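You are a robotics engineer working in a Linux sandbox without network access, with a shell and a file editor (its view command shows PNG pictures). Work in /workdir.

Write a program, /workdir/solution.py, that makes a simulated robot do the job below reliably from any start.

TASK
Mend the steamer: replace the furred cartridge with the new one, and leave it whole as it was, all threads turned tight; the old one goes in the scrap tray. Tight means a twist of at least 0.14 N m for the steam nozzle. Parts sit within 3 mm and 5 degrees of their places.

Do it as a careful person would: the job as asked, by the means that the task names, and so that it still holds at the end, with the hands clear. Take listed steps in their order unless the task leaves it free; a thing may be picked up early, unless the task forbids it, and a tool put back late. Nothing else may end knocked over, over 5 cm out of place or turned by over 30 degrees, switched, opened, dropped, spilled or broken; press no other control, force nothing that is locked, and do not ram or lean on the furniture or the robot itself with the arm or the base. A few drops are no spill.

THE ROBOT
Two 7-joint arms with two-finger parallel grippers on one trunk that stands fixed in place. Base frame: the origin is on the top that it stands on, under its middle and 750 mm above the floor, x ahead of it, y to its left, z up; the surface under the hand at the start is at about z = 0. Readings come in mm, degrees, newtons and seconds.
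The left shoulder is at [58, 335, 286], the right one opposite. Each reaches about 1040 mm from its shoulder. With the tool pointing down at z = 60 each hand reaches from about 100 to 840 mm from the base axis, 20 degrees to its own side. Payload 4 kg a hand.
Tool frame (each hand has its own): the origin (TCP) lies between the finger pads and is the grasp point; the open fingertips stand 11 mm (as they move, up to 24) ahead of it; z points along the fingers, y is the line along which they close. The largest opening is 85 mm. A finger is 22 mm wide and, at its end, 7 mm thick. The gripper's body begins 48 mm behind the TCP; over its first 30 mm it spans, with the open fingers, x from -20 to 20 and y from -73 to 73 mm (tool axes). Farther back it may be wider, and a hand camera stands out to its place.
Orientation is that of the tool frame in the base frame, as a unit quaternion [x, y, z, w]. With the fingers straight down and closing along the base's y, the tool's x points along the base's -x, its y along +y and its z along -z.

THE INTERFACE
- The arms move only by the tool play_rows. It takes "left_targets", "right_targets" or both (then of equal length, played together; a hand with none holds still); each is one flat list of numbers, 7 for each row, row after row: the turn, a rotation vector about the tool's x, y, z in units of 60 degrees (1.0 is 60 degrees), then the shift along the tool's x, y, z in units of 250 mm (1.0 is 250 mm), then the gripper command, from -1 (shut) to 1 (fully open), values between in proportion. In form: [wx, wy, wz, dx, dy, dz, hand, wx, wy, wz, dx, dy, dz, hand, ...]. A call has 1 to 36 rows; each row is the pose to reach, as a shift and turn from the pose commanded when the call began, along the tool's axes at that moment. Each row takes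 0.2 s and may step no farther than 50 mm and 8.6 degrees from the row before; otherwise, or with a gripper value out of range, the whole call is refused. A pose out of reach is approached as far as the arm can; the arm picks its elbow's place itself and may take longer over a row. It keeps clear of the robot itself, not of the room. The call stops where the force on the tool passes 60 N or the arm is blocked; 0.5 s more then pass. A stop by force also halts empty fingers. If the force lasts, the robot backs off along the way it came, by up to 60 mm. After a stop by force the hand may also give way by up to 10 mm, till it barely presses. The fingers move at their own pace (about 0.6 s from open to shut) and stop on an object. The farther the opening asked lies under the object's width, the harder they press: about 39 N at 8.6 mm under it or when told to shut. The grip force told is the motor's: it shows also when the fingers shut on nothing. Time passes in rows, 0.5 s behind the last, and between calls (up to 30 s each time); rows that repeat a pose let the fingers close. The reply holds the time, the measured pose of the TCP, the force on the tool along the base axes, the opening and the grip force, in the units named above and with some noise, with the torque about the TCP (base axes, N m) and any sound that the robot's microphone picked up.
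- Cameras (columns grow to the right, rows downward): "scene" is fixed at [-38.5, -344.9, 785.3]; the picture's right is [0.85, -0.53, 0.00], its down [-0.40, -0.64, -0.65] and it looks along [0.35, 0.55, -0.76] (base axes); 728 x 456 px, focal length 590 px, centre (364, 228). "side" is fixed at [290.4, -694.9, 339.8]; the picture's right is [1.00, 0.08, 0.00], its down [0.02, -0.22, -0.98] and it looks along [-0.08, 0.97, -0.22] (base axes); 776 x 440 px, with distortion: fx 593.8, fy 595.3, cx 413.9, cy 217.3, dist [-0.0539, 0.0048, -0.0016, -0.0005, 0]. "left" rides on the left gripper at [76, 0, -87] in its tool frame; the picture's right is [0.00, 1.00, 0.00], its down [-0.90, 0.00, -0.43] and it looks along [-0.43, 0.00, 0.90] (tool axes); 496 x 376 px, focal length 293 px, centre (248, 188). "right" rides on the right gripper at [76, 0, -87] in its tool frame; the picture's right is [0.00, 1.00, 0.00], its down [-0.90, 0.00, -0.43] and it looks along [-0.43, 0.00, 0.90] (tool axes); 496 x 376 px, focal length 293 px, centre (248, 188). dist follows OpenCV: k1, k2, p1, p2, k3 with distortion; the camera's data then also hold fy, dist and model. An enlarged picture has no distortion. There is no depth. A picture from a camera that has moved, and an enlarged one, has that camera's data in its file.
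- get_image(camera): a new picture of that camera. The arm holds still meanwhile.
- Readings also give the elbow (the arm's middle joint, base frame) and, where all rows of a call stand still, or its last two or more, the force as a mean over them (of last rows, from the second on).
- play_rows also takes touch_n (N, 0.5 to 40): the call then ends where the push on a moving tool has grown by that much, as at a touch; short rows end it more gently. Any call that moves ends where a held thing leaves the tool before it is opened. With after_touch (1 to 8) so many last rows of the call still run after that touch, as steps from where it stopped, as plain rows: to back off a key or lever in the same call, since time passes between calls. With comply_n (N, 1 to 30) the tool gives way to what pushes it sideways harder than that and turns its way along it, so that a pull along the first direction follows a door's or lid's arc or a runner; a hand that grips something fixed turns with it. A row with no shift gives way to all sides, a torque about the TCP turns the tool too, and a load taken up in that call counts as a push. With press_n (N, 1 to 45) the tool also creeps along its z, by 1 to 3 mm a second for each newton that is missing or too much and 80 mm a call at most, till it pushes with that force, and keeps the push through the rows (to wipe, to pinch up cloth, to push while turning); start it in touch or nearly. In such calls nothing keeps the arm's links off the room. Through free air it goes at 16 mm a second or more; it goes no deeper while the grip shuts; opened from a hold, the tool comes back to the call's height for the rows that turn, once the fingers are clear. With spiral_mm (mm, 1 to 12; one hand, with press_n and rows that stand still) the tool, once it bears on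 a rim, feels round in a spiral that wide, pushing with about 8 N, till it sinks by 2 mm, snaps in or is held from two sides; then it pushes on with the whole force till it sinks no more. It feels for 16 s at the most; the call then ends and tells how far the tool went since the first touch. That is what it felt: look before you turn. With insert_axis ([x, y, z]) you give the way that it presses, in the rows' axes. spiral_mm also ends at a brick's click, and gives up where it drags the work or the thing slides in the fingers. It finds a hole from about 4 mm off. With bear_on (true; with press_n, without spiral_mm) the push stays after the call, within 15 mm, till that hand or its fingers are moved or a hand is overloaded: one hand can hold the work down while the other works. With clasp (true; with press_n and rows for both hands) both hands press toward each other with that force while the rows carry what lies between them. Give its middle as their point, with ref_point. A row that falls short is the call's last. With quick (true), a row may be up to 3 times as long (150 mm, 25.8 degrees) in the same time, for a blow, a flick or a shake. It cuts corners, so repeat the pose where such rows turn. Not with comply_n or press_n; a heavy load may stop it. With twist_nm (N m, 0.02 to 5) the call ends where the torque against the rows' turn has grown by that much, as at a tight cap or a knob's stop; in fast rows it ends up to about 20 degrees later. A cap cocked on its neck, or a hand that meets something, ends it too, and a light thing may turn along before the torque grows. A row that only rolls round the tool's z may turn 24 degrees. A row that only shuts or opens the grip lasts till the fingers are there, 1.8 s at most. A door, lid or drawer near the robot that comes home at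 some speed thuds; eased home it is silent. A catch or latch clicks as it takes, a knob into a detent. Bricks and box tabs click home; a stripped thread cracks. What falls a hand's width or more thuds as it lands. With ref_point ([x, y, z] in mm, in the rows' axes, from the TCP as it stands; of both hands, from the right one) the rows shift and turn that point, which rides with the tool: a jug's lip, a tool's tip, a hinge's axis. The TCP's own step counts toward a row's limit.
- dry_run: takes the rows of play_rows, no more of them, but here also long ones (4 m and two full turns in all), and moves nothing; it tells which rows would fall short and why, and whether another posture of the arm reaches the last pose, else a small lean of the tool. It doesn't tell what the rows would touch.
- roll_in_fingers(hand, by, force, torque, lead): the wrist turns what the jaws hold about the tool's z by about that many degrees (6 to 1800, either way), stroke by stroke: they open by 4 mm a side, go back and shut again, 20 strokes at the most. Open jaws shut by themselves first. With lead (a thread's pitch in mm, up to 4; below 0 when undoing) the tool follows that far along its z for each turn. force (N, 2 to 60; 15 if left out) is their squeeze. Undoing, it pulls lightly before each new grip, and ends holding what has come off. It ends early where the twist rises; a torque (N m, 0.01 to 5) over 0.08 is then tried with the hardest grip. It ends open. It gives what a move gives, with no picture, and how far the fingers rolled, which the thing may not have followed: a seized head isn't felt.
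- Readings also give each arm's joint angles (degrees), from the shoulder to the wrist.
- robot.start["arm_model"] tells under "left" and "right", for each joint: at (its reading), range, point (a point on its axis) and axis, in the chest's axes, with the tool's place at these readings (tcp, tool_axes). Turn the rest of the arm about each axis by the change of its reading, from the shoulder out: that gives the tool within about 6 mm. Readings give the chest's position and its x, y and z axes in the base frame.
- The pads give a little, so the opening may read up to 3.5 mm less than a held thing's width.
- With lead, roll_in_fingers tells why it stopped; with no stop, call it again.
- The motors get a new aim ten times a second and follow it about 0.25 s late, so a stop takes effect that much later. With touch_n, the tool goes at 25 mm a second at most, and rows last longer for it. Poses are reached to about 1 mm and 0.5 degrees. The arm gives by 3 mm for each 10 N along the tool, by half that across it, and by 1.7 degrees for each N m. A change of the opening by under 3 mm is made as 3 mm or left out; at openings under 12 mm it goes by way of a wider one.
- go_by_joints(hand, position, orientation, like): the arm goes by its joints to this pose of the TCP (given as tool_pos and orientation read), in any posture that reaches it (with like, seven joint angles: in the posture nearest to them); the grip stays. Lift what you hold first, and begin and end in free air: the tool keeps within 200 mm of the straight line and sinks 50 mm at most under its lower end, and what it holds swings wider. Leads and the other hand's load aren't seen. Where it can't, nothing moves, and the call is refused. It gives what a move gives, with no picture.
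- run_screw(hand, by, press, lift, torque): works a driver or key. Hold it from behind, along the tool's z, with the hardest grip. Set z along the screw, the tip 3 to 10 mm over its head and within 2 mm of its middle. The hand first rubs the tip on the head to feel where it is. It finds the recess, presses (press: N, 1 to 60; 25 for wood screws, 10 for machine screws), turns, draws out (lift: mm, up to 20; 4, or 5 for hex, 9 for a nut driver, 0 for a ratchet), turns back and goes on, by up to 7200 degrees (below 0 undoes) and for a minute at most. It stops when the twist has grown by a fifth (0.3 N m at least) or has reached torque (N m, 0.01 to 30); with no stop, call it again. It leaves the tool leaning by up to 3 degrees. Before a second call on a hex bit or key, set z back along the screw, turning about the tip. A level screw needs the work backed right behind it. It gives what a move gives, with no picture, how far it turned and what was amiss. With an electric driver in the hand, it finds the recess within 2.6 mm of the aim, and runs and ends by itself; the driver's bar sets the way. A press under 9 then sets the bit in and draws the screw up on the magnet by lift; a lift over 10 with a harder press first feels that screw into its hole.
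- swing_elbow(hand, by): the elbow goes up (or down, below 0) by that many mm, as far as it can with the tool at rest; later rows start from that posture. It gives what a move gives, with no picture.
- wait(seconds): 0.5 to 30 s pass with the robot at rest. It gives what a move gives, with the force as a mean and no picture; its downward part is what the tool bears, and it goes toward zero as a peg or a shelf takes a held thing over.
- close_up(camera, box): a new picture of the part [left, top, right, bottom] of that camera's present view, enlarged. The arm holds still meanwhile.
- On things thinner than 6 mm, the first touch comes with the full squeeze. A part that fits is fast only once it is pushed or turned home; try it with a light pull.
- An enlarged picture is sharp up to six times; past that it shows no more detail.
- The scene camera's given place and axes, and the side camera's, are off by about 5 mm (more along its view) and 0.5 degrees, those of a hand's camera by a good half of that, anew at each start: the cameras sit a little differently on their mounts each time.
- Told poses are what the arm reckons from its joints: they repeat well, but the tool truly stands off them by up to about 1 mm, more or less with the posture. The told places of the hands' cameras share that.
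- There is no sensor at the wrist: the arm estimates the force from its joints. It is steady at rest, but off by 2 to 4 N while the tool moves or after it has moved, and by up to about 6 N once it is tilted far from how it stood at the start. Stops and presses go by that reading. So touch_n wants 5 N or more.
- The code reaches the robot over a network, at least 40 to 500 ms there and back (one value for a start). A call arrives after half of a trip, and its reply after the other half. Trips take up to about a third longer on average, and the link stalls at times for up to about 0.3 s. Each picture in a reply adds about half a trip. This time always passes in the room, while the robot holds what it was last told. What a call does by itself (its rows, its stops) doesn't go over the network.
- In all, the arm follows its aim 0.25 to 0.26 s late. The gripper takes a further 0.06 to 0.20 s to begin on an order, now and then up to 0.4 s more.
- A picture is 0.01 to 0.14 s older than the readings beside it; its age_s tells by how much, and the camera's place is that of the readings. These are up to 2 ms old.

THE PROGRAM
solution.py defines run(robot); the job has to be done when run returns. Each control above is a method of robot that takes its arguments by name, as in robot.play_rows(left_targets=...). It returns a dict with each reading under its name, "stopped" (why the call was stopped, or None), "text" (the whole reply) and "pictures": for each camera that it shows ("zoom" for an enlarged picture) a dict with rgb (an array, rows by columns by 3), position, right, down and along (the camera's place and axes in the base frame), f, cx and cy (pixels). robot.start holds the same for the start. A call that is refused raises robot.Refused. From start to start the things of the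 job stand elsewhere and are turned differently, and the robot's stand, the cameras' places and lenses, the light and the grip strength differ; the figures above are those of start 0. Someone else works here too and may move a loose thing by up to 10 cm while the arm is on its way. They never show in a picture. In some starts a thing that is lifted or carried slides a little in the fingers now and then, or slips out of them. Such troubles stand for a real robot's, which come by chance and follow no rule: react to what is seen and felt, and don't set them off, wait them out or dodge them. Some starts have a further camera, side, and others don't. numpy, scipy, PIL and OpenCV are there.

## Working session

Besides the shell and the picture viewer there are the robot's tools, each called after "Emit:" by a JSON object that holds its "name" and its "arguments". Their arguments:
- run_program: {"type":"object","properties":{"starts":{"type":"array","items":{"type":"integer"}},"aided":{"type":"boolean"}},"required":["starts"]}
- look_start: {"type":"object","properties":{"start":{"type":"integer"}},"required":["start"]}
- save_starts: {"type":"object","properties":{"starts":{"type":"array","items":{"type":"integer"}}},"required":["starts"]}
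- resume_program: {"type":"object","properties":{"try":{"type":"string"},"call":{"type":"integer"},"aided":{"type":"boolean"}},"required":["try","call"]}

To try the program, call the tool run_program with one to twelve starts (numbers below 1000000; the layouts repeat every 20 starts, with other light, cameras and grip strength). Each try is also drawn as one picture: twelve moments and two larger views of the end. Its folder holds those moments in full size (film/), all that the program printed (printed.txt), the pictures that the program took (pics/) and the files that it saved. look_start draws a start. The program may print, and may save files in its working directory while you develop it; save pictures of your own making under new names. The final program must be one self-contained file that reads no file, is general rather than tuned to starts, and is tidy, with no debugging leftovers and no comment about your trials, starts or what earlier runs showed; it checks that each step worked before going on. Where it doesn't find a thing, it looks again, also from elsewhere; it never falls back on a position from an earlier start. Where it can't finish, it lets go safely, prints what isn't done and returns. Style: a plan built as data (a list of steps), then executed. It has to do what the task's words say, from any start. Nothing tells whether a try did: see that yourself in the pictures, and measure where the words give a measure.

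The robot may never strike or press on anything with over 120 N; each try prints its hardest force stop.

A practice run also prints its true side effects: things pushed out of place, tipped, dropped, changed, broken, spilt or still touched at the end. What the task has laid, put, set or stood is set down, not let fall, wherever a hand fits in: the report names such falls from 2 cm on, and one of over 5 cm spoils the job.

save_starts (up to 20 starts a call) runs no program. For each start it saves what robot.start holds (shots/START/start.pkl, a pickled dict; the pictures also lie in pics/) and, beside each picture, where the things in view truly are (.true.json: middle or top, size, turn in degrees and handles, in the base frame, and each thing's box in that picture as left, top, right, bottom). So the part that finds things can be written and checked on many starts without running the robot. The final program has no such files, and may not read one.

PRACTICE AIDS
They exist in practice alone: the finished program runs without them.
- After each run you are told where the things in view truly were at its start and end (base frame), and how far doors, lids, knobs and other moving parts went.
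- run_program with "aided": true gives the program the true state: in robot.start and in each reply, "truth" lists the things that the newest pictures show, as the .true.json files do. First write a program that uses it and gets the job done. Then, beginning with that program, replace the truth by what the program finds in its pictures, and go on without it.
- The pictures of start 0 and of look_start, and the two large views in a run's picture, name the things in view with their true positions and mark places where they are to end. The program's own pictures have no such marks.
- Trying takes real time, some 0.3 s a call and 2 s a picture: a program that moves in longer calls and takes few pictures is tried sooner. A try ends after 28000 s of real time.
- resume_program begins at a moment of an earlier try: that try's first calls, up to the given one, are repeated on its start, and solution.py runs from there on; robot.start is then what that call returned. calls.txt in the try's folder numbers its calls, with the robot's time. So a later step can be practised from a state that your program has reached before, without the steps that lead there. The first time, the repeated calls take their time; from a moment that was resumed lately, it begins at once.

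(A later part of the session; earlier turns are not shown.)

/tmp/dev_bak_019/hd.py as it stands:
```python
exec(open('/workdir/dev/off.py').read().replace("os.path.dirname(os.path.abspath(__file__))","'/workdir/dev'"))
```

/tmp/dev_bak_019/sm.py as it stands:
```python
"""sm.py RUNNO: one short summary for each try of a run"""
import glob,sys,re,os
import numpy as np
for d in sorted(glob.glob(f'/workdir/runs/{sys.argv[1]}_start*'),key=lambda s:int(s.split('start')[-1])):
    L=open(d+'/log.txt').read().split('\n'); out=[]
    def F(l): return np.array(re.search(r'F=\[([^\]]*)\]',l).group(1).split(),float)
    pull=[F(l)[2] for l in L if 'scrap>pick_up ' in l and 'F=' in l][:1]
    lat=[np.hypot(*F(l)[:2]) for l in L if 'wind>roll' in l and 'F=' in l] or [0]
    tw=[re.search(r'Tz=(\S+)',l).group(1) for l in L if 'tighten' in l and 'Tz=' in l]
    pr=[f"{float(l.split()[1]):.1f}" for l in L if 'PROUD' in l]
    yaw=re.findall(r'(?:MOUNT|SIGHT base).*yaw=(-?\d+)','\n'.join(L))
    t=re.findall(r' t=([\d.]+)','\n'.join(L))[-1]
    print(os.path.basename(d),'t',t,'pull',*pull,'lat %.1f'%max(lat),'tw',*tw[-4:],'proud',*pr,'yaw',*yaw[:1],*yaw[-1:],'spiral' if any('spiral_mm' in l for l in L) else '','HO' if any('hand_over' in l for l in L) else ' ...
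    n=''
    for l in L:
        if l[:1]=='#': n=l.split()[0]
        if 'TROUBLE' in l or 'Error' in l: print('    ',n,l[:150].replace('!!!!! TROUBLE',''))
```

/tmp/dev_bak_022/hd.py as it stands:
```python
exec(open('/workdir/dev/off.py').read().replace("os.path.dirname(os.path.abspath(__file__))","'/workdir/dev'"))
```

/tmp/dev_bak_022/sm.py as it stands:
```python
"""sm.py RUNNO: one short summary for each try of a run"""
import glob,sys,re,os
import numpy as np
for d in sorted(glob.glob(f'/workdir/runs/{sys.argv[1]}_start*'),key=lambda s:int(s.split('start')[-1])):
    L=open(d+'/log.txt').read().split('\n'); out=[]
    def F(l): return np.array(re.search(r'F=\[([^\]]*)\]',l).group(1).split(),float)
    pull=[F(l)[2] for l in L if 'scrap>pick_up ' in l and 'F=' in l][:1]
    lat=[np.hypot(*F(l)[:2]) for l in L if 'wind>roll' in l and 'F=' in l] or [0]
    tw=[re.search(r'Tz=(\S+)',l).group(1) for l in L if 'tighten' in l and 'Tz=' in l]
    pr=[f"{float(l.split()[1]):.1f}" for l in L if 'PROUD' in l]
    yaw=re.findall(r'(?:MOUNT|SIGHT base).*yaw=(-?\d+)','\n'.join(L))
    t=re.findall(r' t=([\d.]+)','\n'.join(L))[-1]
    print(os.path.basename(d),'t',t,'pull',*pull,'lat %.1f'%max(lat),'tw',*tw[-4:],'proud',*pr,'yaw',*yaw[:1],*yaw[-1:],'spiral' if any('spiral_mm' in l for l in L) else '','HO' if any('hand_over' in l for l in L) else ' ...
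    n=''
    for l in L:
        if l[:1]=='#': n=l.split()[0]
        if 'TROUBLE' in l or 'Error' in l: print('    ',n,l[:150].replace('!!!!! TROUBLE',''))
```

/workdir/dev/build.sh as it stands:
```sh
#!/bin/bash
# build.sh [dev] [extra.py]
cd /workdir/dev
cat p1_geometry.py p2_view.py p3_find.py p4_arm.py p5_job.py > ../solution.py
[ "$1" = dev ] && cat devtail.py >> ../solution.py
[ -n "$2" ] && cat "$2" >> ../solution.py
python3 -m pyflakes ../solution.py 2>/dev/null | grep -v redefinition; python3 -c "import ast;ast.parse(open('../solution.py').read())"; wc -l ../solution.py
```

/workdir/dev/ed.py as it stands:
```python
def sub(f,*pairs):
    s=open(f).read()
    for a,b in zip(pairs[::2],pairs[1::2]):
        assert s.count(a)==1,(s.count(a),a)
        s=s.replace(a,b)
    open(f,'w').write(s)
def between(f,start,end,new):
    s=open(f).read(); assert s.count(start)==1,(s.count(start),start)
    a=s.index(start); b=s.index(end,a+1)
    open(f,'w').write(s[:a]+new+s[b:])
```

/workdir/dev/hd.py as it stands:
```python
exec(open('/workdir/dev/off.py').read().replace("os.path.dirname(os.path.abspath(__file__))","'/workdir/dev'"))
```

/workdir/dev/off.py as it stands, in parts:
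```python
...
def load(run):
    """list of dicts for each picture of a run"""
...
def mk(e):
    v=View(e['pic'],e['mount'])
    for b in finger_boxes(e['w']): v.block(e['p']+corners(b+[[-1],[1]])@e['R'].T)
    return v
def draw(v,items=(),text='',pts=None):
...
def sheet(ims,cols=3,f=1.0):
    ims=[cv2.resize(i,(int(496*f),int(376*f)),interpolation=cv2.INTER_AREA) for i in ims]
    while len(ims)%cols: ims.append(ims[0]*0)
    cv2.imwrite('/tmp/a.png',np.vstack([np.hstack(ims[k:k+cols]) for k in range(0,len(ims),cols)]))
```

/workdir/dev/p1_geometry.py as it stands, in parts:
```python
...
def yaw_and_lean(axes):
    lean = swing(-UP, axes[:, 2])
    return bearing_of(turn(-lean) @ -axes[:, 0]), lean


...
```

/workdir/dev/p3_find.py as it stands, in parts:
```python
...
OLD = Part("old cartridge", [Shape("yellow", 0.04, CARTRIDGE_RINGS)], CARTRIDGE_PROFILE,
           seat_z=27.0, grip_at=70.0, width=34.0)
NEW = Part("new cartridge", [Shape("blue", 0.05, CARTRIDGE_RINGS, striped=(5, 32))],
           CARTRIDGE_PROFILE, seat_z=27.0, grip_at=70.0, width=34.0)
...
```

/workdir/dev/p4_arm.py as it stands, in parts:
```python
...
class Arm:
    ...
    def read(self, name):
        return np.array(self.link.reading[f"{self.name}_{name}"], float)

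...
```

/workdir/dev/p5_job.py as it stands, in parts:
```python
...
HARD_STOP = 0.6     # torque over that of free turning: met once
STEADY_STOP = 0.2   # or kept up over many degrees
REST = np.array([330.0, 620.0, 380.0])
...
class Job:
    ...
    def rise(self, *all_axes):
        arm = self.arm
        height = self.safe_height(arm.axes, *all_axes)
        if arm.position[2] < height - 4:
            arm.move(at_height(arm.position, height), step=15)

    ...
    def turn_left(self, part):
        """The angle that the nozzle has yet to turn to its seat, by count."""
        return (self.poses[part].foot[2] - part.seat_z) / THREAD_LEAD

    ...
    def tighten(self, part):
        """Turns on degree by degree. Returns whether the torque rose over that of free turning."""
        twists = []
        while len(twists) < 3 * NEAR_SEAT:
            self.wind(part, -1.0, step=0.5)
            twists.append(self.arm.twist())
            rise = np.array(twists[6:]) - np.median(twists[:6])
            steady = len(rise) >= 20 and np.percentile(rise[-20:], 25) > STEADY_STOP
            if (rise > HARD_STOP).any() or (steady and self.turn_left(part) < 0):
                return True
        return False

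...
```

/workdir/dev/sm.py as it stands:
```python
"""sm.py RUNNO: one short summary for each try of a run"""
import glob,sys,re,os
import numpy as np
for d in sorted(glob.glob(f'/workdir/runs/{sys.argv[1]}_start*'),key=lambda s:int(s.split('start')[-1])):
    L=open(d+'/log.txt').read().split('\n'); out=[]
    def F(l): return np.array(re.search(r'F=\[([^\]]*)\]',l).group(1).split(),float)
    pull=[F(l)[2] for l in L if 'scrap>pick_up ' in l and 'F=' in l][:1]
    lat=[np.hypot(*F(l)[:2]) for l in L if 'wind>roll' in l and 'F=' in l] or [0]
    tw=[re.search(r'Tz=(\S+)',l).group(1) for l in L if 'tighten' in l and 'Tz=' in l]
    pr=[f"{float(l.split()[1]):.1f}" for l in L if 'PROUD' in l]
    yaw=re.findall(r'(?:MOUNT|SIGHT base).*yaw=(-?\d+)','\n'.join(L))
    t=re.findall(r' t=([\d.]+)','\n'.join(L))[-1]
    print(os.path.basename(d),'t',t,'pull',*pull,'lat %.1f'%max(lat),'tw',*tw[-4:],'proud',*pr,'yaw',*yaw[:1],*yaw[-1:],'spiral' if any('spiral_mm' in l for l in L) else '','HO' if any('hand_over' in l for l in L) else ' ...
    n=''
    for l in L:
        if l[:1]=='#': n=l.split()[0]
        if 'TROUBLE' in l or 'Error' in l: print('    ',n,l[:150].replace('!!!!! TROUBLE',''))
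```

```bash
cd /workdir/dev; python3 sm.py 025 | grep -v nowhere; for s in 0 2 9 11 15 17; do echo "-- $s"; awk '/INJECT/{f=1} f&&/SIGHT dome/{print; f=0}' ../runs/025_start$s/log.txt | sed 's/.*TRUE//' ; done; grep "SIGHT dome" ../runs/025_start2/log.txt | tail -1;  grep "SIGHT dome" ../runs/025_start17/log.txt | tail -1; python3 - <<'E'
exec(open('/workdir/dev/hd.py').read())
ims=[]
for s in (2,17):
    L=[e for e in load(f'025_start{s}') if e['n']>60 and not e['zoom']][:6]
    ims+=[draw(mk(e),text=f"{s} {e['n']}") for e in L[:4]]
sheet(ims,4,0.8)
E
```

```text
025_start0 t 636.8 pull lat 5.5 tw 0.48 0.75 0.95 1.4 proud 0.2 yaw -104 -104 spiral HO pop thud snap
     #63  INJECT dome 95.39121095310263
     #65  the dome has slipped out of the fingers
     #184  the new cartridge has slipped out of the fingers
     #346  INJECT dome 39.00155571556325
     #348  the dome has slipped out of the fingers
025_start2 t 534.0 pull lat 0.0 tw proud yaw -38 -38   pop
     #66  INJECT dome 45.39283317942074
     #68  the dome has slipped out of the fingers
025_start9 t 651.8 pull lat 5.0 tw 0.07 0.33 0.41 0.5 proud -0.1 yaw -131 -131   pop snap
     #71  INJECT dome 121.30998957513259
     #73  the dome has slipped out of the fingers
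     #376  INJECT dome 76.49946287300946
     #378  the dome has slipped out of the fingers
025_start11 t 610.0 pull lat 4.9 tw 0.25 0.28 0.56 1.22 proud 0.2 yaw -86 -86   pop snap
     #67  INJECT dome 167.29226296585034
     #69  the dome has slipped out of the fingers
     #315  INJECT dome 146.76995131540454
     #317  the dome has slipped out of the fingers
025_start15 t 586.6 pull lat 4.2 tw 0.29 0.52 0.61 0.7 proud -0.3 yaw -52 -52 spiral  pop snap
     #66  INJECT dome 97.16337894798784
     #68  the dome has slipped out of the fingers
     #319  INJECT dome 87.3267947972103
     #321  the dome has slipped out of the fingers
025_start17 t 521.0 pull lat 0.0 tw proud yaw -149 -149   pop
     #66  INJECT dome 45.90561610774341
     #68  the dome has slipped out of the fingers
-- 0
 c=[342.0, -165.0, 95.0] tilt=39 yaw=-110.0
 c=[335.0, -52.0, 95.0] tilt=34 yaw=-97.0
-- 2
 c=[429.0, -228.0, 48.0] tilt=138 yaw=79.0
-- 9
 c=[287.0, -93.0, 84.0] tilt=25 yaw=-134.0
 c=[260.0, -41.0, 94.0] tilt=37 yaw=-136.0
-- 11
 c=[306.0, -191.0, 77.0] tilt=18 yaw=-87.0
 c=[123.0, -73.0, 82.0] tilt=22 yaw=-84.0
-- 15
 c=[299.0, -110.0, 95.0] tilt=39 yaw=-51.0
 c=[267.0, -85.0, 94.0] tilt=37 yaw=-46.0
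-- 17
 c=[321.0, -325.0, 48.0] tilt=138 yaw=159.0
   SIGHT dome False 19 0.0 0.0 TRUE c=[429.0, -228.0, 48.0] tilt=138 yaw=79.0
   SIGHT dome False 81 0.16 0.19 TRUE c=[321.0, -325.0, 48.0] tilt=138 yaw=159.0
```

View /tmp/a.png

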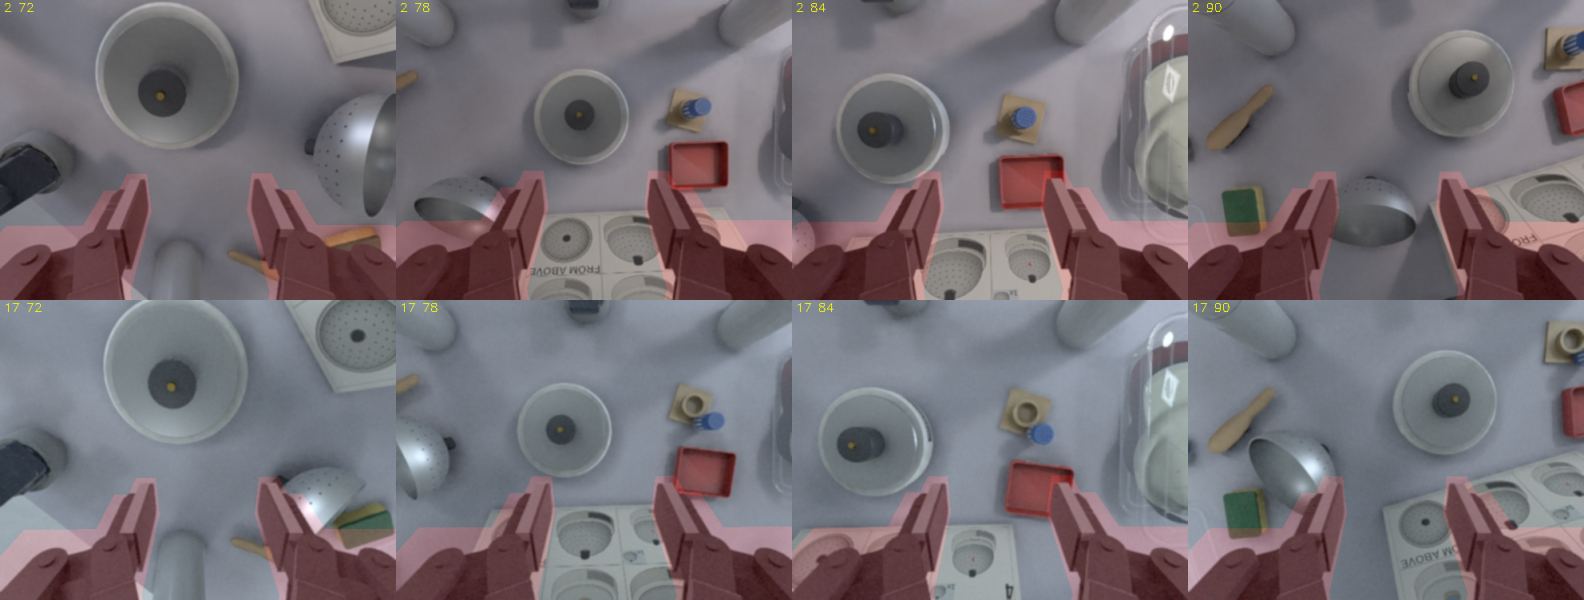

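```bash
cd /workdir/dev; for r in ../runs/02[2-5]_start*; do t=$(grep tighten $r/log.txt | grep -o 'Tz=[^ ]*' | cut -c4- | tr '\n' ' '); [ -n "$t" ] && echo "$(basename $r): $t"; done | cut -c1-260
```

```text
022_start100: 0.09 0.07 0.15 0.14 0.09 0.06 0.09 0.12 0.16 0.11 0.08 0.09 0.18 0.2 0.28 0.37 0.34 0.32 0.38 0.5 0.45 0.41 0.67 0.61 0.54 0.56 0.7 
022_start104: 0.22 0.2 0.12 0.12 0.12 0.1 0.1 0.1 0.16 0.21 0.21 0.19 0.2 0.17 0.18 0.13 0.21 0.22 0.22 0.12 0.19 0.11 0.5 0.5 0.57 0.53 0.67 0.74 
022_start105: 0.08 0.11 0.09 0.12 0.12 0.08 0.08 0.05 0.14 0.23 0.25 0.15 0.13 0.28 0.33 0.26 0.29 0.32 0.33 0.27 0.24 0.58 0.57 0.52 0.5 0.72 
022_start108: 0.11 0.14 0.2 0.19 0.24 0.16 0.1 0.16 0.19 0.19 0.22 0.22 0.15 0.08 0.15 0.23 0.26 0.3 0.18 0.23 0.25 0.41 0.72 0.78 
022_start113: 0.12 0.09 0.1 0.13 0.13 0.06 0.06 0.1 0.1 0.1 0.09 0.09 0.16 0.15 0.2 0.19 0.2 0.14 0.14 0.13 0.12 0.17 0.46 0.48 0.42 0.33 0.28 0.26 0.4 0.51 0.59 0.58 0.76 
022_start114: -0.02 0.01 0.06 0.05 0.02 0.08 0.14 0.12 0.12 0.2 0.22 0.18 0.22 0.2 0.28 0.26 0.28 0.3 0.31 0.23 0.22 0.21 0.27 0.74 
022_start115: 0.12 0.13 0.1 0.08 0.08 0.1 0.12 0.12 0.01 0.06 0.07 0.13 0.13 0.16 0.1 0.12 0.12 0.12 0.09 0.14 0.14 0.15 0.36 0.42 0.63 0.76 
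022_start117: 0.13 0.09 0.04 0.01 0.06 0.05 0.09 0.11 0.09 0.13 0.19 0.16 0.18 0.22 0.2 0.2 0.17 0.17 0.24 0.21 0.25 0.29 0.69 
022_start118: 0.14 0.1 0.1 0.19 0.15 0.12 0.17 0.19 0.24 0.16 0.29 0.22 0.27 0.21 0.22 0.16 0.19 0.2 0.14 0.35 0.25 0.46 0.82 
022_start119: -0.01 -0.04 -0.03 0.03 0.01 0.02 0.0 0.04 0.08 0.08 0.07 0.1 0.13 0.13 0.13 0.12 0.1 0.12 0.15 0.15 0.2 0.44 0.72 
024_start4: 0.11 0.14 0.19 0.17 0.21 0.23 0.27 0.24 0.29 0.28 0.34 0.31 0.32 0.35 0.33 0.32 0.36 0.37 0.36 0.34 0.54 0.44 0.56 0.68 0.76 1.01 
024_start5: 0.19 0.22 0.22 0.22 0.27 0.14 0.18 0.25 0.29 0.44 0.4 0.38 0.34 0.25 0.33 0.27 0.41 0.33 0.22 0.19 0.16 0.48 1.04 
024_start7: 0.11 0.08 0.03 0.08 0.09 0.2 0.23 0.25 0.27 0.27 0.25 0.31 0.25 0.25 0.25 0.27 0.27 0.29 0.33 0.26 0.5 0.87 
025_start0: 0.31 0.37 0.4 0.38 0.42 0.41 0.4 0.39 0.38 0.39 0.35 0.42 0.39 0.35 0.35 0.41 0.41 0.48 0.51 0.49 0.48 0.75 0.95 1.4 
025_start11: 0.03 0.05 0.0 0.05 0.08 0.14 0.12 0.18 0.2 0.16 0.17 0.17 0.18 0.22 0.25 0.22 0.24 0.2 0.22 0.25 0.28 0.56 1.22 
025_start15: 0.01 -0.01 0.01 -0.02 0.02 0.03 0.04 0.09 0.07 0.1 0.08 0.16 0.15 0.18 0.21 0.18 0.2 0.17 0.18 0.15 0.16 0.28 0.31 0.29 0.52 0.61 0.7 
025_start9: 0.01 0.02 0.06 0.06 0.03 0.0 0.05 0.06 0.04 0.01 0.02 -0.02 0.01 0.0 0.08 0.1 0.16 0.11 0.07 0.06 0.01 0.23 0.53 0.5 0.53 0.52 0.5 0.48 0.46 0.25 0.38 0.38 0.25 0.26 0.21 0.17 0.12 0.07 0.33 0.41 0.5 
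```

```bash
cd /workdir/dev; python3 - <<'E'
exec(open('/workdir/dev/hd.py').read())
s,rec=pickle.load(open('/workdir/runs/025_start9/rec.pkl','rb'))
for i,(c,kw,r,w) in enumerate(rec):
    if not w.startswith('screw_on'): continue
    tr=[(t['name'][6:],t['centre'],t['yaw']) for t in r.get('truth') or [] if t['name'] in('steam nozzle',)]
    if c=='play_rows' and ('tighten' in w or 'run_down' in w):
        h='right' if 'right_targets' in kw else 'left'
        R=Rotation.from_quat(r[h+'_orientation']).as_matrix()
        if 'tighten' in w or 'wind' in w: print(i,w[-12:],h[0],'%.1f'%yaw_and_lean(R)[0],r[h+'_wrist_torque'][2],r[h+'_contact_force'],r[h+'_joint angles'][2],r[h+'_joint angles'][6],r[h+'_grip_width'],r['stopped'] or '')
    elif tr: print(i,w[-25:],tr)
E
```

```text
255 e_up>visit>choose>reaches [('nozzle', [379.0, 120.0, 26.0], -154.0)]
256 rasp>line_up>visit>travel [('nozzle', [379.0, 120.0, 26.0], -154.0)]
257 grasp>line_up>visit>sight [('nozzle', [379.0, 120.0, 26.0], -154.0)]
258 sp>line_up>choose>reaches [('nozzle', [379.0, 120.0, 26.0], -154.0)]
259 k_up>grasp>line_up>travel [('nozzle', [379.0, 120.0, 26.0], -154.0)]
260 grasp>line_up>travel>feel [('nozzle', [379.0, 120.0, 26.0], -154.0)]
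261 ck_up>grasp>line_up>sight [('nozzle', [379.0, 120.0, 26.0], -154.0)]
262 ver_steamer>pick_up>grasp [('nozzle', [379.0, 120.0, 26.0], -154.0)]
263 teamer>pick_up>grasp>feel [('nozzle', [379.0, 120.0, 26.0], -154.0)]
264 eamer>pick_up>grasp>sight [('nozzle', [379.0, 120.0, 26.0], -154.0)]
265 ick_up>grasp>shut_on>grip [('nozzle', [379.0, 120.0, 26.0], -154.0)]
266 over_steamer>pick_up>lift [('nozzle', [380.0, 120.0, 42.0], -154.0)]
267 over_steamer>pick_up>lift [('nozzle', [379.0, 119.0, 85.0], -154.0)]
268 steamer>pick_up>lift>rise [('nozzle', [379.0, 120.0, 149.0], -154.0)]
269 amer>visit>choose>reaches [('nozzle', [379.0, 120.0, 149.0], -154.0)]
270 sure_steamer>visit>travel [('nozzle', [211.0, -21.0, 156.0], -144.0)]
271 asure_steamer>visit>sight [('nozzle', [211.0, -21.0, 156.0], -144.0)]
272 over_steamer>measure_hold [('nozzle', [210.0, -21.0, 156.0], -144.0)]
273 >put_on>lower_onto>travel [('nozzle', [229.0, 20.0, 149.0], -144.0)]
274 on>lower_onto>travel>feel [('nozzle', [229.0, 21.0, 133.0], -144.0)]
275 on>put_on>lower_onto>feel [('nozzle', [229.0, 21.0, 93.0], -144.0)]
276 on>put_on>lower_onto>feel [('nozzle', [229.0, 21.0, 93.0], -144.0)]
277 ut_on>release>let_go>grip [('nozzle', [229.0, 21.0, 93.0], -144.0)]
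278 screw_on>put_on>release [('nozzle', [229.0, 21.0, 93.0], -144.0)]
279 screw_on>put_on [('nozzle', [229.0, 21.0, 93.0], -144.0)]
280 sp>line_up>choose>reaches [('nozzle', [229.0, 21.0, 93.0], -144.0)]
281 w_on>grasp>line_up>travel [('nozzle', [229.0, 21.0, 93.0], -144.0)]
282 ew_on>grasp>line_up>sight [('nozzle', [229.0, 21.0, 93.0], -144.0)]
283 screw_on>grasp [('nozzle', [229.0, 21.0, 93.0], -144.0)]
284 screw_on>grasp>feel [('nozzle', [229.0, 21.0, 93.0], -144.0)]
285 screw_on>grasp>sight [('nozzle', [229.0, 21.0, 93.0], -144.0)]
286 screw_on>grasp [('nozzle', [229.0, 21.0, 93.0], -144.0)]
287 rew_on>grasp>shut_on>grip [('nozzle', [229.0, 21.0, 93.0], -144.0)]
288 wn>wind>roll r 164.7 0.12 [-0.6, 0.1, 1.9] 9.2 -72.2 54.8 
289 wn>wind>roll r 157.0 0.14 [-0.7, 0.3, 2.0] 11.3 -78.3 54.8 
293 wn>wind>roll r 164.8 0.0 [-0.5, -0.3, -0.7] -31.0 -103.2 54.8 
294 wn>wind>roll r 156.8 0.06 [-0.7, -0.2, -0.2] -28.5 -109.3 54.8 
298 wn>wind>roll r 164.9 0.06 [0.0, 0.3, 0.4] -56.6 -123.3 54.8 
299 wn>wind>roll r 156.8 0.06 [-0.4, 1.0, 0.0] -54.3 -129.6 54.8 
303 wn>wind>roll r 164.7 0.01 [-0.6, 0.5, -0.1] -58.3 -125.2 54.3 
304 wn>wind>roll r 157.0 -0.08 [-0.7, 0.7, 0.4] -56.1 -131.1 54.3 
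308 wn>wind>roll r 164.8 0.07 [-0.4, 0.4, 0.7] -60.5 -127.1 53.9 
309 wn>wind>roll r 156.8 0.2 [-1.0, 0.3, 0.9] -58.3 -133.4 53.9 
313 en>wind>roll r -27.7 0.01 [-0.4, -0.1, 0.5] -92.9 20.4 54.3 
314 en>wind>roll r -28.8 0.02 [-0.4, -0.2, 0.1] -92.7 19.4 54.3 
315 en>wind>roll r -29.9 0.06 [-0.7, -0.1, 0.1] -92.6 18.4 54.3 
316 en>wind>roll r -30.9 0.06 [-0.4, 0.2, -0.2] -92.4 17.4 54.3 
317 en>wind>roll r -31.8 0.03 [-0.2, 0.1, -0.1] -92.3 16.6 54.3 
318 en>wind>roll r -32.6 0.0 [-0.2, 0.2, -0.3] -92.2 15.8 54.3 
319 en>wind>roll r -33.5 0.05 [0.6, 0.3, -0.1] -92.0 15.0 54.3 
320 en>wind>roll r -34.9 0.06 [0.0, 0.3, -0.2] -91.8 13.7 54.3 
321 en>wind>roll r -35.5 0.04 [-0.5, -0.1, 0.1] -91.7 13.1 54.3 
322 en>wind>roll r -36.8 0.01 [-0.8, 0.3, -0.2] -91.5 11.9 54.3 
323 en>wind>roll r -37.4 0.02 [-1.5, -0.4, -0.1] -91.4 11.4 54.3 
324 en>wind>roll r -38.6 -0.02 [-1.3, -0.6, -0.2] -91.2 10.3 54.3 
325 en>wind>roll r -39.9 0.01 [-1.6, -1.0, 0.0] -91.6 8.8 54.3 
326 en>wind>roll r -40.5 0.0 [-1.6, -0.1, 0.1] -91.4 8.1 54.3 
327 en>wind>roll r -41.7 0.08 [-1.5, 0.0, -0.2] -91.2 7.0 54.3 
328 en>wind>roll r -42.3 0.1 [-1.8, -0.5, 0.4] -91.1 6.5 54.3 
329 en>wind>roll r -43.4 0.16 [-1.9, -0.3, 0.4] -90.9 5.5 54.3 
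330 en>wind>roll r -44.5 0.11 [-1.7, -0.6, 0.9] -90.8 4.5 54.3 
331 en>wind>roll r -45.5 0.07 [-1.7, -0.4, 0.4] -90.6 3.6 54.3 
332 en>wind>roll r -46.5 0.06 [-1.5, -0.4, 1.1] -90.4 2.6 54.3 
333 en>wind>roll r -47.5 0.01 [-1.6, -0.7, 0.7] -90.2 1.7 54.3 
334 en>wind>roll r -48.2 0.23 [-1.0, -0.5, 0.3] -90.1 1.1 54.3 
335 en>wind>roll r -48.9 0.53 [-0.6, 0.9, 0.2] -89.9 0.3 54.3 
336 en>wind>roll r -49.5 0.5 [-2.3, 2.6, -0.3] -89.8 -0.3 54.8 
337 en>wind>roll r -50.4 0.53 [0.1, 0.5, 0.0] -89.7 -1.0 54.8 
338 en>wind>roll r -51.6 0.52 [-0.1, 1.0, -0.2] -89.5 -2.1 54.8 
339 en>wind>roll r -52.6 0.5 [-0.3, 0.8, -0.5] -89.6 -3.1 54.8 
340 en>wind>roll r -53.9 0.48 [-0.3, 0.7, -0.2] -89.4 -4.3 54.8 
341 en>wind>roll r -54.9 0.46 [-0.1, 0.9, -0.4] -89.2 -5.2 54.8 
342 en>wind>roll r -56.1 0.25 [-1.5, 0.9, -0.1] -89.1 -6.2 54.8 
343 en>wind>roll r -57.0 0.38 [-0.3, 1.1, -0.1] -88.9 -7.1 54.8 
344 en>wind>roll r -57.9 0.38 [-0.3, 1.0, -0.4] -88.8 -7.9 54.8 
345 en>wind>roll r -59.1 0.25 [0.0, 0.4, 0.2] -88.6 -9.0 54.8 
346 en>wind>roll r -60.3 0.26 [-0.2, 0.9, 0.2] -88.4 -10.0 54.8 
347 en>wind>roll r -61.3 0.21 [-2.4, 2.3, 0.1] -88.6 -11.1 54.8 
348 en>wind>roll r -62.5 0.17 [-0.8, 1.1, 0.1] -88.4 -12.1 54.3 
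349 en>wind>roll r -63.6 0.12 [-0.7, 1.5, -0.1] -88.2 -13.2 54.3 
350 en>wind>roll r -64.4 0.07 [-1.2, 2.1, -0.5] -88.0 -14.0 54.3 
351 en>wind>roll r -64.8 0.33 [-0.3, 1.3, 0.0] -87.9 -14.4 53.9 
352 en>wind>roll r -66.0 0.41 [-1.2, 1.2, 0.5] -88.3 -15.7 53.9 
353 en>wind>roll r -66.6 0.5 [-0.4, 1.2, 0.4] -88.3 -16.3 53.9 
354 screw_on>let_go>grip [('nozzle', [229.0, 21.0, 86.0], 35.0)]
355 screw_on [('nozzle', [229.0, 21.0, 86.0], 35.0)]
356 screw_on [('nozzle', [229.0, 21.0, 86.0], 35.0)]
```

```bash
cd /workdir/dev; cat > /tmp/e.py <<'E'
exec(open('ed.py').read())
sub('p5_job.py','''            steady = len(rise) >= 20 and np.percentile(rise[-20:], 25) > STEADY_STOP
            if (rise > HARD_STOP).any() or (steady and self.turn_left(part) < 0):
''','''            steady = (rise > STEADY_STOP).sum() >= 12 and self.turn_left(part) < -10
            if steady or (rise > HARD_STOP).any():
''','STEADY_STOP = 0.2   # or kept up over many degrees','STEADY_STOP = 0.22  # or kept up over many degrees')
E
python3 /tmp/e.py; cat > i3.py <<'E'
def _choose_drops(rng):
    return [(OLD, "scrap", float(rng.choice([rng.uniform(5, 120), rng.uniform(120, 290)]))), (NEW, "insert", float(rng.uniform(20, 130)))]
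E
cat inj.py i3.py > x.py; ./build.sh dev x.py
```

```text
1602 ../solution.py
```

Emit:
{"name": "run_program", "arguments": {"starts": [0,1,4,6,13,17], "aided": true}}

```text
start 0: the program ran to its end; ended at 566 s after 347 calls; force stops 0; side effects: none; picture: runs/026_start0/film.png
truly, at the start (base frame, mm): cap steamer middle [276.0, -85.0, 36.0], turned -104.0 degrees; new cartridge middle [242.0, 186.0, 43.0], turned -163.0 degrees; steam dome middle [276.0, -85.0, 105.0], turned -104.0 degrees; scrap tray top [364.0, 285.0, 4.0], turned -85.0 degrees; cap steamer leaflet middle [553.0, 40.0, 133.0], turned -94.0 degrees; scrap tray middle [364.0, 285.0, 15.0], turned -85.0 degrees; box lid middle [263.0, 508.0, 100.0], turned -88.0 degrees; baseball cap middle [294.0, 505.0, 74.0], its own corners [[165.0, 584.0, 38.0], [165.0, 441.0, 27.0], [373.0, 430.0, 60.0], [370.0, 566.0, 82.0]], 71% lying open; cartridge board middle [204.0, 167.0, 12.0], turned -118.0 degrees; storage box middle [263.0, 508.0, 50.0], turned -88.0 degrees
truly, at the end (base frame, mm): cap steamer middle [276.0, -85.0, 36.0], turned -104.0 degrees; new cartridge middle [277.0, -84.0, 62.0], turned 126.0 degrees; steam dome middle [276.0, -85.0, 105.0], turned -104.0 degrees; furred cartridge middle [365.0, 286.0, 39.0], turned -90.0 degrees; scrap tray top [364.0, 285.0, 4.0], turned -85.0 degrees; box lid middle [263.0, 508.0, 100.0], turned -88.0 degrees; lid of the empty box middle [495.0, -665.0, 100.0], turned -92.0 degrees; baseball cap middle [294.0, 505.0, 74.0], its own corners [[165.0, 584.0, 38.0], [165.0, 441.0, 27.0], [373.0, 430.0, 60.0], [370.0, 566.0, 82.0]], 71% lying open; storage box middle [263.0, 508.0, 50.0], turned -88.0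 degrees; lint roller roll middle [222.0, -607.0, 26.0], turned to 0.0 degrees (shut 0.0, open 360.0); baseball cap middle [272.0, 514.0, 49.0], its own corners [[123.0, 580.0, 15.0], [133.0, 430.0, 13.0], [343.0, 438.0, 15.0], [400.0, 607.0, 62.0]], 68% lying open; lint roller middle [215.0, -658.0, 26.0], turned 82.0 degrees; baseball cap middle [269.0, 514.0, 46.0], its own corners [[133.0, 586.0, 6.0], [139.0, 432.0, 6.0], [347.0, 453.0, 14.0], [348.0, 589.0, 16.0]], 70% lying open; empty storage box middle [495.0, -665.0, 50.0], turned -92.0 degrees; sponge middle [390.0, -485.0, 16.0]; cap brush middle [209.0, -428.0, 16.0], turned -62.0 degrees
truly, parts that move: lint roller roll turns from 0 (shut) to 360 (open) degrees: 0 at the start, 0 to 0 on the way, 0 at the end
put the old cartridge in the scrap tray: the old cartridge has slipped out of the fingers
push the new cartridge home: the new cartridge has slipped out of the fingers
The steamer is mended.

start 1: the program ran to its end; ended at 683 s after 437 calls; force stops 0; side effects: none; picture: runs/026_start1/film.png
truly, at the start (base frame, mm): cap steamer middle [196.0, -19.0, 36.0], turned -120.0 degrees; new cartridge middle [116.0, 237.0, 17.0], turned -85.0 degrees; steam dome middle [196.0, -19.0, 105.0], turned -120.0 degrees; scrap tray top [315.0, 299.0, 4.0], turned -94.0 degrees; cap steamer leaflet middle [558.0, 91.0, 133.0], turned -90.0 degrees; box lid middle [263.0, 508.0, 100.0], turned -88.0 degrees; scrap tray middle [315.0, 299.0, 15.0], turned -94.0 degrees; baseball cap middle [294.0, 505.0, 74.0], its own corners [[165.0, 584.0, 38.0], [165.0, 441.0, 27.0], [373.0, 430.0, 60.0], [370.0, 566.0, 82.0]], 71% lying open; storage box middle [263.0, 508.0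, 50.0], turned -88.0 degrees; cartridge board middle [225.0, 176.0, 12.0], turned -83.0 degrees; baseball cap middle [272.0, 514.0, 49.0], its own corners [[123.0, 580.0, 15.0], [133.0, 430.0, 13.0], [343.0, 438.0, 15.0], [400.0, 607.0, 62.0]], 68% lying open
truly, at the end (base frame, mm): cap steamer middle [196.0, -19.0, 36.0], turned -120.0 degrees; new cartridge middle [196.0, -20.0, 62.0], turned -44.0 degrees; steam nozzle middle [196.0, -19.0, 86.0], turned 5.0 degrees; steam dome middle [196.0, -19.0, 105.0], turned -122.0 degrees; furred cartridge middle [315.0, 301.0, 39.0], turned -122.0 degrees; scrap tray top [315.0, 299.0, 4.0], turned -94.0 degrees; box lid middle [263.0, 508.0, 100.0], turned -88.0 degrees; lid of the empty box middle [495.0, -665.0, 100.0], turned -92.0 degrees; baseball cap middle [294.0, 505.0, 74.0], its own corners [[165.0, 584.0, 38.0], [165.0, 441.0, 27.0], [373.0, 430.0, 60.0], [370.0, 566.0, 82.0]], 71% lying open; spray bottle trigger middle [587.0, -451.0, 225.0], turned to -0.0 degrees (shut 0.0, open 20.0); storage box middle [263.0, 508.0, 50.0], turned -88.0 degrees; lint roller roll middle [222.0, -607.0, 26.0], turned to 0.0 degrees (shut 0.0, open 360.0); baseball cap middle [272.0, 514.0, 49.0], its own corners [[123.0, 580.0, 15.0], [133.0, 430.0, 13.0], [343.0, 438.0, 15.0], [400.0, 607.0, 62.0]], 68% lying open; lint roller middle [215.0, -658.0, 26.0], turned 82.0 degrees; empty storage box middle [495.0, -665.0, 50.0], turned -92.0 degrees; sponge middle [390.0, -485.0, 16.0]
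truly, parts that move: spray bottle trigger turns from 0 (shut) to 20 (open) degrees: -0 at the start, -0 to -0 on the way, -0 at the end; lint roller roll turns from 0 (shut) to 360 (open) degrees: 0 at the start, 0 to 0 on the way, 0 at the end
set the dome aside: the dome has slipped out of the fingers
put the old cartridge in the scrap tray: the old cartridge has slipped out of the fingers
push the new cartridge home: the new cartridge has slipped out of the fingers
push the new cartridge home: no hand can get at the new cartridge
The steamer is mended.

start 4: the program ran to its end; ended at 386 s after 280 calls; force stops 0; side effects: old cartridge on the floor; picture: runs/026_start4/film.png
truly, at the start (base frame, mm): cap steamer middle [313.0, -14.0, 36.0], turned -54.0 degrees; new cartridge middle [256.0, 244.0, 43.0], turned 20.0 degrees; steam dome middle [313.0, -14.0, 105.0], turned -54.0 degrees; scrap tray top [368.0, 268.0, 4.0], turned -85.0 degrees; cap steamer leaflet middle [569.0, 14.0, 133.0], turned -88.0 degrees; box lid middle [263.0, 508.0, 100.0], turned -88.0 degrees; scrap tray middle [368.0, 268.0, 15.0], turned -85.0 degrees; baseball cap middle [294.0, 505.0, 74.0], its own corners [[165.0, 584.0, 38.0], [165.0, 441.0, 27.0], [373.0, 430.0, 60.0], [370.0, 566.0, 82.0]], 71% lying open; storage box middle [263.0, 508.0, 50.0], turned -88.0 degrees; baseball cap middle [272.0, 514.0, 49.0], its own corners [[123.0, 580.0, 15.0], [133.0, 430.0, 13.0], [343.0, 438.0, 15.0], [400.0, 607.0, 62.0]], 68% lying open; cartridge board middle [224.0, 216.0, 12.0], turned -93.0 degrees
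truly, at the end (base frame, mm): cap steamer middle [313.0, -14.0, 36.0], turned -54.0 degrees; new cartridge middle [256.0, 244.0, 43.0], turned 20.0 degrees; steam nozzle middle [170.0, 91.0, 26.0], turned -78.0 degrees; steam dome middle [330.0, -250.0, 53.0], turned -54.0 degrees; scrap tray top [368.0, 268.0, 4.0], turned -85.0 degrees; box lid middle [263.0, 508.0, 100.0], turned -88.0 degrees; lid of the empty box middle [495.0, -665.0, 100.0], turned -92.0 degrees; baseball cap middle [294.0, 505.0, 74.0], its own corners [[165.0, 584.0, 38.0], [165.0, 441.0, 27.0], [373.0, 430.0, 60.0], [370.0, 566.0, 82.0]], 71% lying open; storage box middle [263.0, 508.0, 50.0], turned -88.0 degrees; lint roller roll middle [222.0, -607.0, 26.0], turned to 0.0 degrees (shut 0.0, open 360.0); baseball cap middle [272.0, 514.0, 49.0], its own corners [[123.0, 580.0, 15.0], [133.0, 430.0, 13.0], [343.0, 438.0, 15.0], [400.0, 607.0, 62.0]], 68% lying open; lint roller middle [215.0, -658.0, 26.0], turned 82.0 degrees; empty storage box middle [495.0, -665.0, 50.0], turned -92.0 degrees; sponge middle [390.0, -485.0, 16.0]; cap brush middle [209.0, -428.0, 16.0], turned -62.0 degrees; spray bottle middle [600.0, -485.0, 135.0], turned -70.0 degrees
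truly, parts that move: lint roller roll turns from 0 (shut) to 360 (open) degrees: 0 at the start, 0 to 0 on the way, 0 at the end
put the old cartridge in the scrap tray: the old cartridge has slipped out of the fingers
put the old cartridge in the scrap tray: the old cartridge does not stay where it was seen
put the old cartridge in the scrap tray: no hand can get at the old cartridge
put the old cartridge in the scrap tray: no hand can get at the old cartridge
put the old cartridge in the scrap tray: the fingers shut to 0 mm, not on the old cartridge
put the old cartridge in the scrap tray: the fingers shut to 0 mm, not on the old cartridge
put the old cartridge in the scrap tray: the fingers shut to 0 mm, not on the old cartridge
put the old cartridge in the scrap tray: the fingers shut to 0 mm, not on the old cartridge
Not done: put the old cartridge in the scrap tray; push the new cartridge home; screw the nozzle on tight; press the dome on; see that the old cartridge is still in the tray; take the hands away

start 6: the program ran to its end; ended at 717 s after 375 calls; force stops 0; side effects: none; picture: runs/026_start6/film.png
truly, at the start (base frame, mm): cap steamer middle [226.0, 10.0, 36.0], turned -102.0 degrees; new cartridge middle [252.0, 169.0, 17.0], turned -124.0 degrees; steam dome middle [226.0, 10.0, 105.0], turned -102.0 degrees; scrap tray top [358.0, 285.0, 4.0], turned -73.0 degrees; cap steamer leaflet middle [570.0, -23.0, 133.0], turned -94.0 degrees; box lid middle [263.0, 508.0, 100.0], turned -88.0 degrees; baseball cap middle [294.0, 505.0, 74.0], its own corners [[165.0, 584.0, 38.0], [165.0, 441.0, 27.0], [373.0, 430.0, 60.0], [370.0, 566.0, 82.0]], 71% lying open; scrap tray middle [358.0, 285.0, 15.0], turned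 -73.0 degrees; storage box middle [263.0, 508.0, 50.0], turned -88.0 degrees; baseball cap middle [272.0, 514.0, 49.0], its own corners [[123.0, 580.0, 15.0], [133.0, 430.0, 13.0], [343.0, 438.0, 15.0], [400.0, 607.0, 62.0]], 68% lying open; cartridge board middle [180.0, 228.0, 12.0], turned -124.0 degrees
truly, at the end (base frame, mm): cap steamer middle [226.0, 9.0, 36.0], turned -102.0 degrees; new cartridge middle [226.0, 9.0, 62.0], turned -120.0 degrees; steam dome middle [226.0, 9.0, 105.0], turned -102.0 degrees; furred cartridge middle [360.0, 285.0, 39.0], turned -109.0 degrees; scrap tray top [358.0, 285.0, 4.0], turned -73.0 degrees; box lid middle [263.0, 508.0, 100.0], turned -88.0 degrees; lid of the empty box middle [495.0, -665.0, 100.0], turned -92.0 degrees; baseball cap middle [294.0, 505.0, 74.0], its own corners [[165.0, 584.0, 38.0], [165.0, 441.0, 27.0], [373.0, 430.0, 60.0], [370.0, 566.0, 82.0]], 71% lying open; spray bottle trigger middle [587.0, -451.0, 225.0], turned to -0.0 degrees (shut 0.0, open 20.0); storage box middle [263.0, 508.0, 50.0], turned -88.0 degrees; baseball cap middle [272.0, 514.0, 49.0], its own corners [[123.0, 580.0, 15.0], [133.0, 430.0, 13.0], [343.0, 438.0, 15.0], [400.0, 607.0, 62.0]], 68% lying open; lint roller roll middle [222.0, -607.0, 26.0], turned to 0.0 degrees (shut 0.0, open 360.0); lint roller middle [215.0, -658.0, 26.0], turned 82.0 degrees; empty storage box middle [495.0, -665.0, 50.0], turned -92.0 degrees; sponge middle [390.0, -485.0, 16.0]; cap brush middle [209.0, -428.0, 16.0], turned -62.0 degrees
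truly, parts that move: spray bottle trigger turns from 0 (shut) to 20 (open) degrees: -0 at the start, -0 to -0 on the way, -0 at the end; lint roller roll turns from 0 (shut) to 360 (open) degrees: 0 at the start, 0 to 0 on the way, 0 at the end
put the old cartridge in the scrap tray: the old cartridge has slipped out of the fingers
push the new cartridge home: the new cartridge has slipped out of the fingers
The steamer is mended.

start 13: the program ran to its end; ended at 555 s after 356 calls; force stops 0; side effects: none; picture: runs/026_start13/film.png
truly, at the start (base frame, mm): cap steamer middle [216.0, -55.0, 36.0], turned -101.0 degrees; new cartridge middle [201.0, 205.0, 43.0], turned 21.0 degrees; steam dome middle [216.0, -55.0, 105.0], turned -101.0 degrees; scrap tray top [358.0, 294.0, 4.0], turned -95.0 degrees; cap steamer leaflet middle [550.0, 30.0, 133.0], turned -94.0 degrees; scrap tray middle [358.0, 294.0, 15.0], turned -95.0 degrees; cartridge board middle [234.0, 230.0, 12.0], turned -82.0 degrees; box lid middle [263.0, 508.0, 100.0], turned -88.0 degrees; spray bottle trigger middle [587.0, -451.0, 225.0], turned to -0.0 degrees (shut 0.0, open 20.0); baseball cap middle [294.0, 505.0, 74.0], its own corners [[165.0, 584.0, 38.0], [165.0, 441.0, 27.0], [373.0, 430.0, 60.0], [370.0, 566.0, 82.0]], 71% lying open; storage box middle [263.0, 508.0, 50.0], turned -88.0 degrees
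truly, at the end (base frame, mm): cap steamer middle [216.0, -54.0, 36.0], turned -101.0 degrees; new cartridge middle [217.0, -54.0, 62.0], turned 3.0 degrees; steam dome middle [216.0, -54.0, 105.0], turned -101.0 degrees; furred cartridge middle [358.0, 295.0, 39.0], turned -97.0 degrees; scrap tray top [358.0, 294.0, 4.0], turned -95.0 degrees; box lid middle [263.0, 508.0, 100.0], turned -88.0 degrees; lid of the empty box middle [495.0, -665.0, 100.0], turned -92.0 degrees; baseball cap middle [294.0, 505.0, 74.0], its own corners [[165.0, 584.0, 38.0], [165.0, 441.0, 27.0], [373.0, 430.0, 60.0], [370.0, 566.0, 82.0]], 71% lying open; spray bottle trigger middle [587.0, -451.0, 225.0], turned to -0.0 degrees (shut 0.0, open 20.0); storage box middle [263.0, 508.0, 50.0], turned -88.0 degrees; lint roller roll middle [222.0, -607.0, 26.0], turned to 0.0 degrees (shut 0.0, open 360.0); baseball cap middle [272.0, 514.0, 49.0], its own corners [[123.0, 580.0, 15.0], [133.0, 430.0, 13.0], [343.0, 438.0, 15.0], [400.0, 607.0, 62.0]], 68% lying open; lint roller middle [215.0, -658.0, 26.0], turned 82.0 degrees; empty storage box middle [495.0, -665.0, 50.0], turned -92.0 degrees; sponge middle [390.0, -485.0, 16.0]; cap brush middle [209.0, -428.0, 16.0], turned -62.0 degrees
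truly, parts that move: spray bottle trigger turns from 0 (shut) to 20 (open) degrees: -0 at the start, -0 to -0 on the way, -0 at the end; lint roller roll turns from 0 (shut) to 360 (open) degrees: 0 at the start, 0 to 0 on the way, 0 at the end
put the old cartridge in the scrap tray: the old cartridge has slipped out of the fingers
push the new cartridge home: the new cartridge has slipped out of the fingers
The steamer is mended.

start 17: the program ran to its end; ended at 618 s after 403 calls; force stops 0; side effects: old cartridge was dropped, not set down; picture: runs/026_start17/film.png
truly, at the start (base frame, mm): cap steamer middle [281.0, -43.0, 36.0], turned -149.0 degrees; new cartridge middle [264.0, 249.0, 43.0], turned -88.0 degrees; steam dome middle [281.0, -43.0, 105.0], turned -149.0 degrees; scrap tray top [370.0, 255.0, 4.0], turned -97.0 degrees; cap steamer leaflet middle [547.0, 1.0, 133.0], turned -88.0 degrees; scrap tray middle [370.0, 255.0, 15.0], turned -97.0 degrees; cartridge board middle [226.0, 229.0, 12.0], turned -107.0 degrees; box lid middle [263.0, 508.0, 100.0], turned -88.0 degrees; baseball cap middle [294.0, 505.0, 74.0], its own corners [[165.0, 584.0, 38.0], [165.0, 441.0, 27.0], [373.0, 430.0, 60.0], [370.0, 566.0, 82.0]], 71% lying open; storage box middle [263.0, 508.0, 50.0], turned -88.0 degrees; baseball cap middle [272.0, 514.0, 49.0], its own corners [[123.0, 580.0, 15.0], [133.0, 430.0, 13.0], [343.0, 438.0, 15.0], [400.0, 607.0, 62.0]], 68% lying open
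truly, at the end (base frame, mm): cap steamer middle [282.0, -44.0, 36.0], turned -149.0 degrees; new cartridge middle [282.0, -43.0, 62.0], turned -143.0 degrees; steam dome middle [282.0, -44.0, 105.0], turned -149.0 degrees; furred cartridge middle [371.0, 255.0, 39.0], turned -148.0 degrees; scrap tray top [370.0, 255.0, 4.0], turned -97.0 degrees; box lid middle [263.0, 508.0, 100.0], turned -88.0 degrees; lid of the empty box middle [495.0, -665.0, 100.0], turned -92.0 degrees; baseball cap middle [294.0, 505.0, 74.0], its own corners [[165.0, 584.0, 38.0], [165.0, 441.0, 27.0], [373.0, 430.0, 60.0], [370.0, 566.0, 82.0]], 71% lying open; storage box middle [263.0, 508.0, 50.0], turned -88.0 degrees; lint roller roll middle [222.0, -607.0, 26.0], turned to 0.0 degrees (shut 0.0, open 360.0); baseball cap middle [272.0, 514.0, 49.0], its own corners [[123.0, 580.0, 15.0], [133.0, 430.0, 13.0], [343.0, 438.0, 15.0], [400.0, 607.0, 62.0]], 68% lying open; lint roller middle [215.0, -658.0, 26.0], turned 82.0 degrees; empty storage box middle [495.0, -665.0, 50.0], turned -92.0 degrees; sponge middle [390.0, -485.0, 16.0]; cap brush middle [209.0, -428.0, 16.0], turned -62.0 degrees; spray bottle middle [600.0, -485.0, 135.0], turned -70.0 degrees
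truly, parts that move: lint roller roll turns from 0 (shut) to 360 (open) degrees: 0 at the start, 0 to 0 on the way, 0 at the end; spray bottle trigger turns from 0 (shut) to 20 (open) degrees: -0 at the start, -0 to -0 on the way, -0 at the end
put the old cartridge in the scrap tray: the old cartridge has slipped out of the fingers
push the new cartridge home: the new cartridge has slipped out of the fingers
push the new cartridge home: no hand can get at the new cartridge
The steamer is mended.
```

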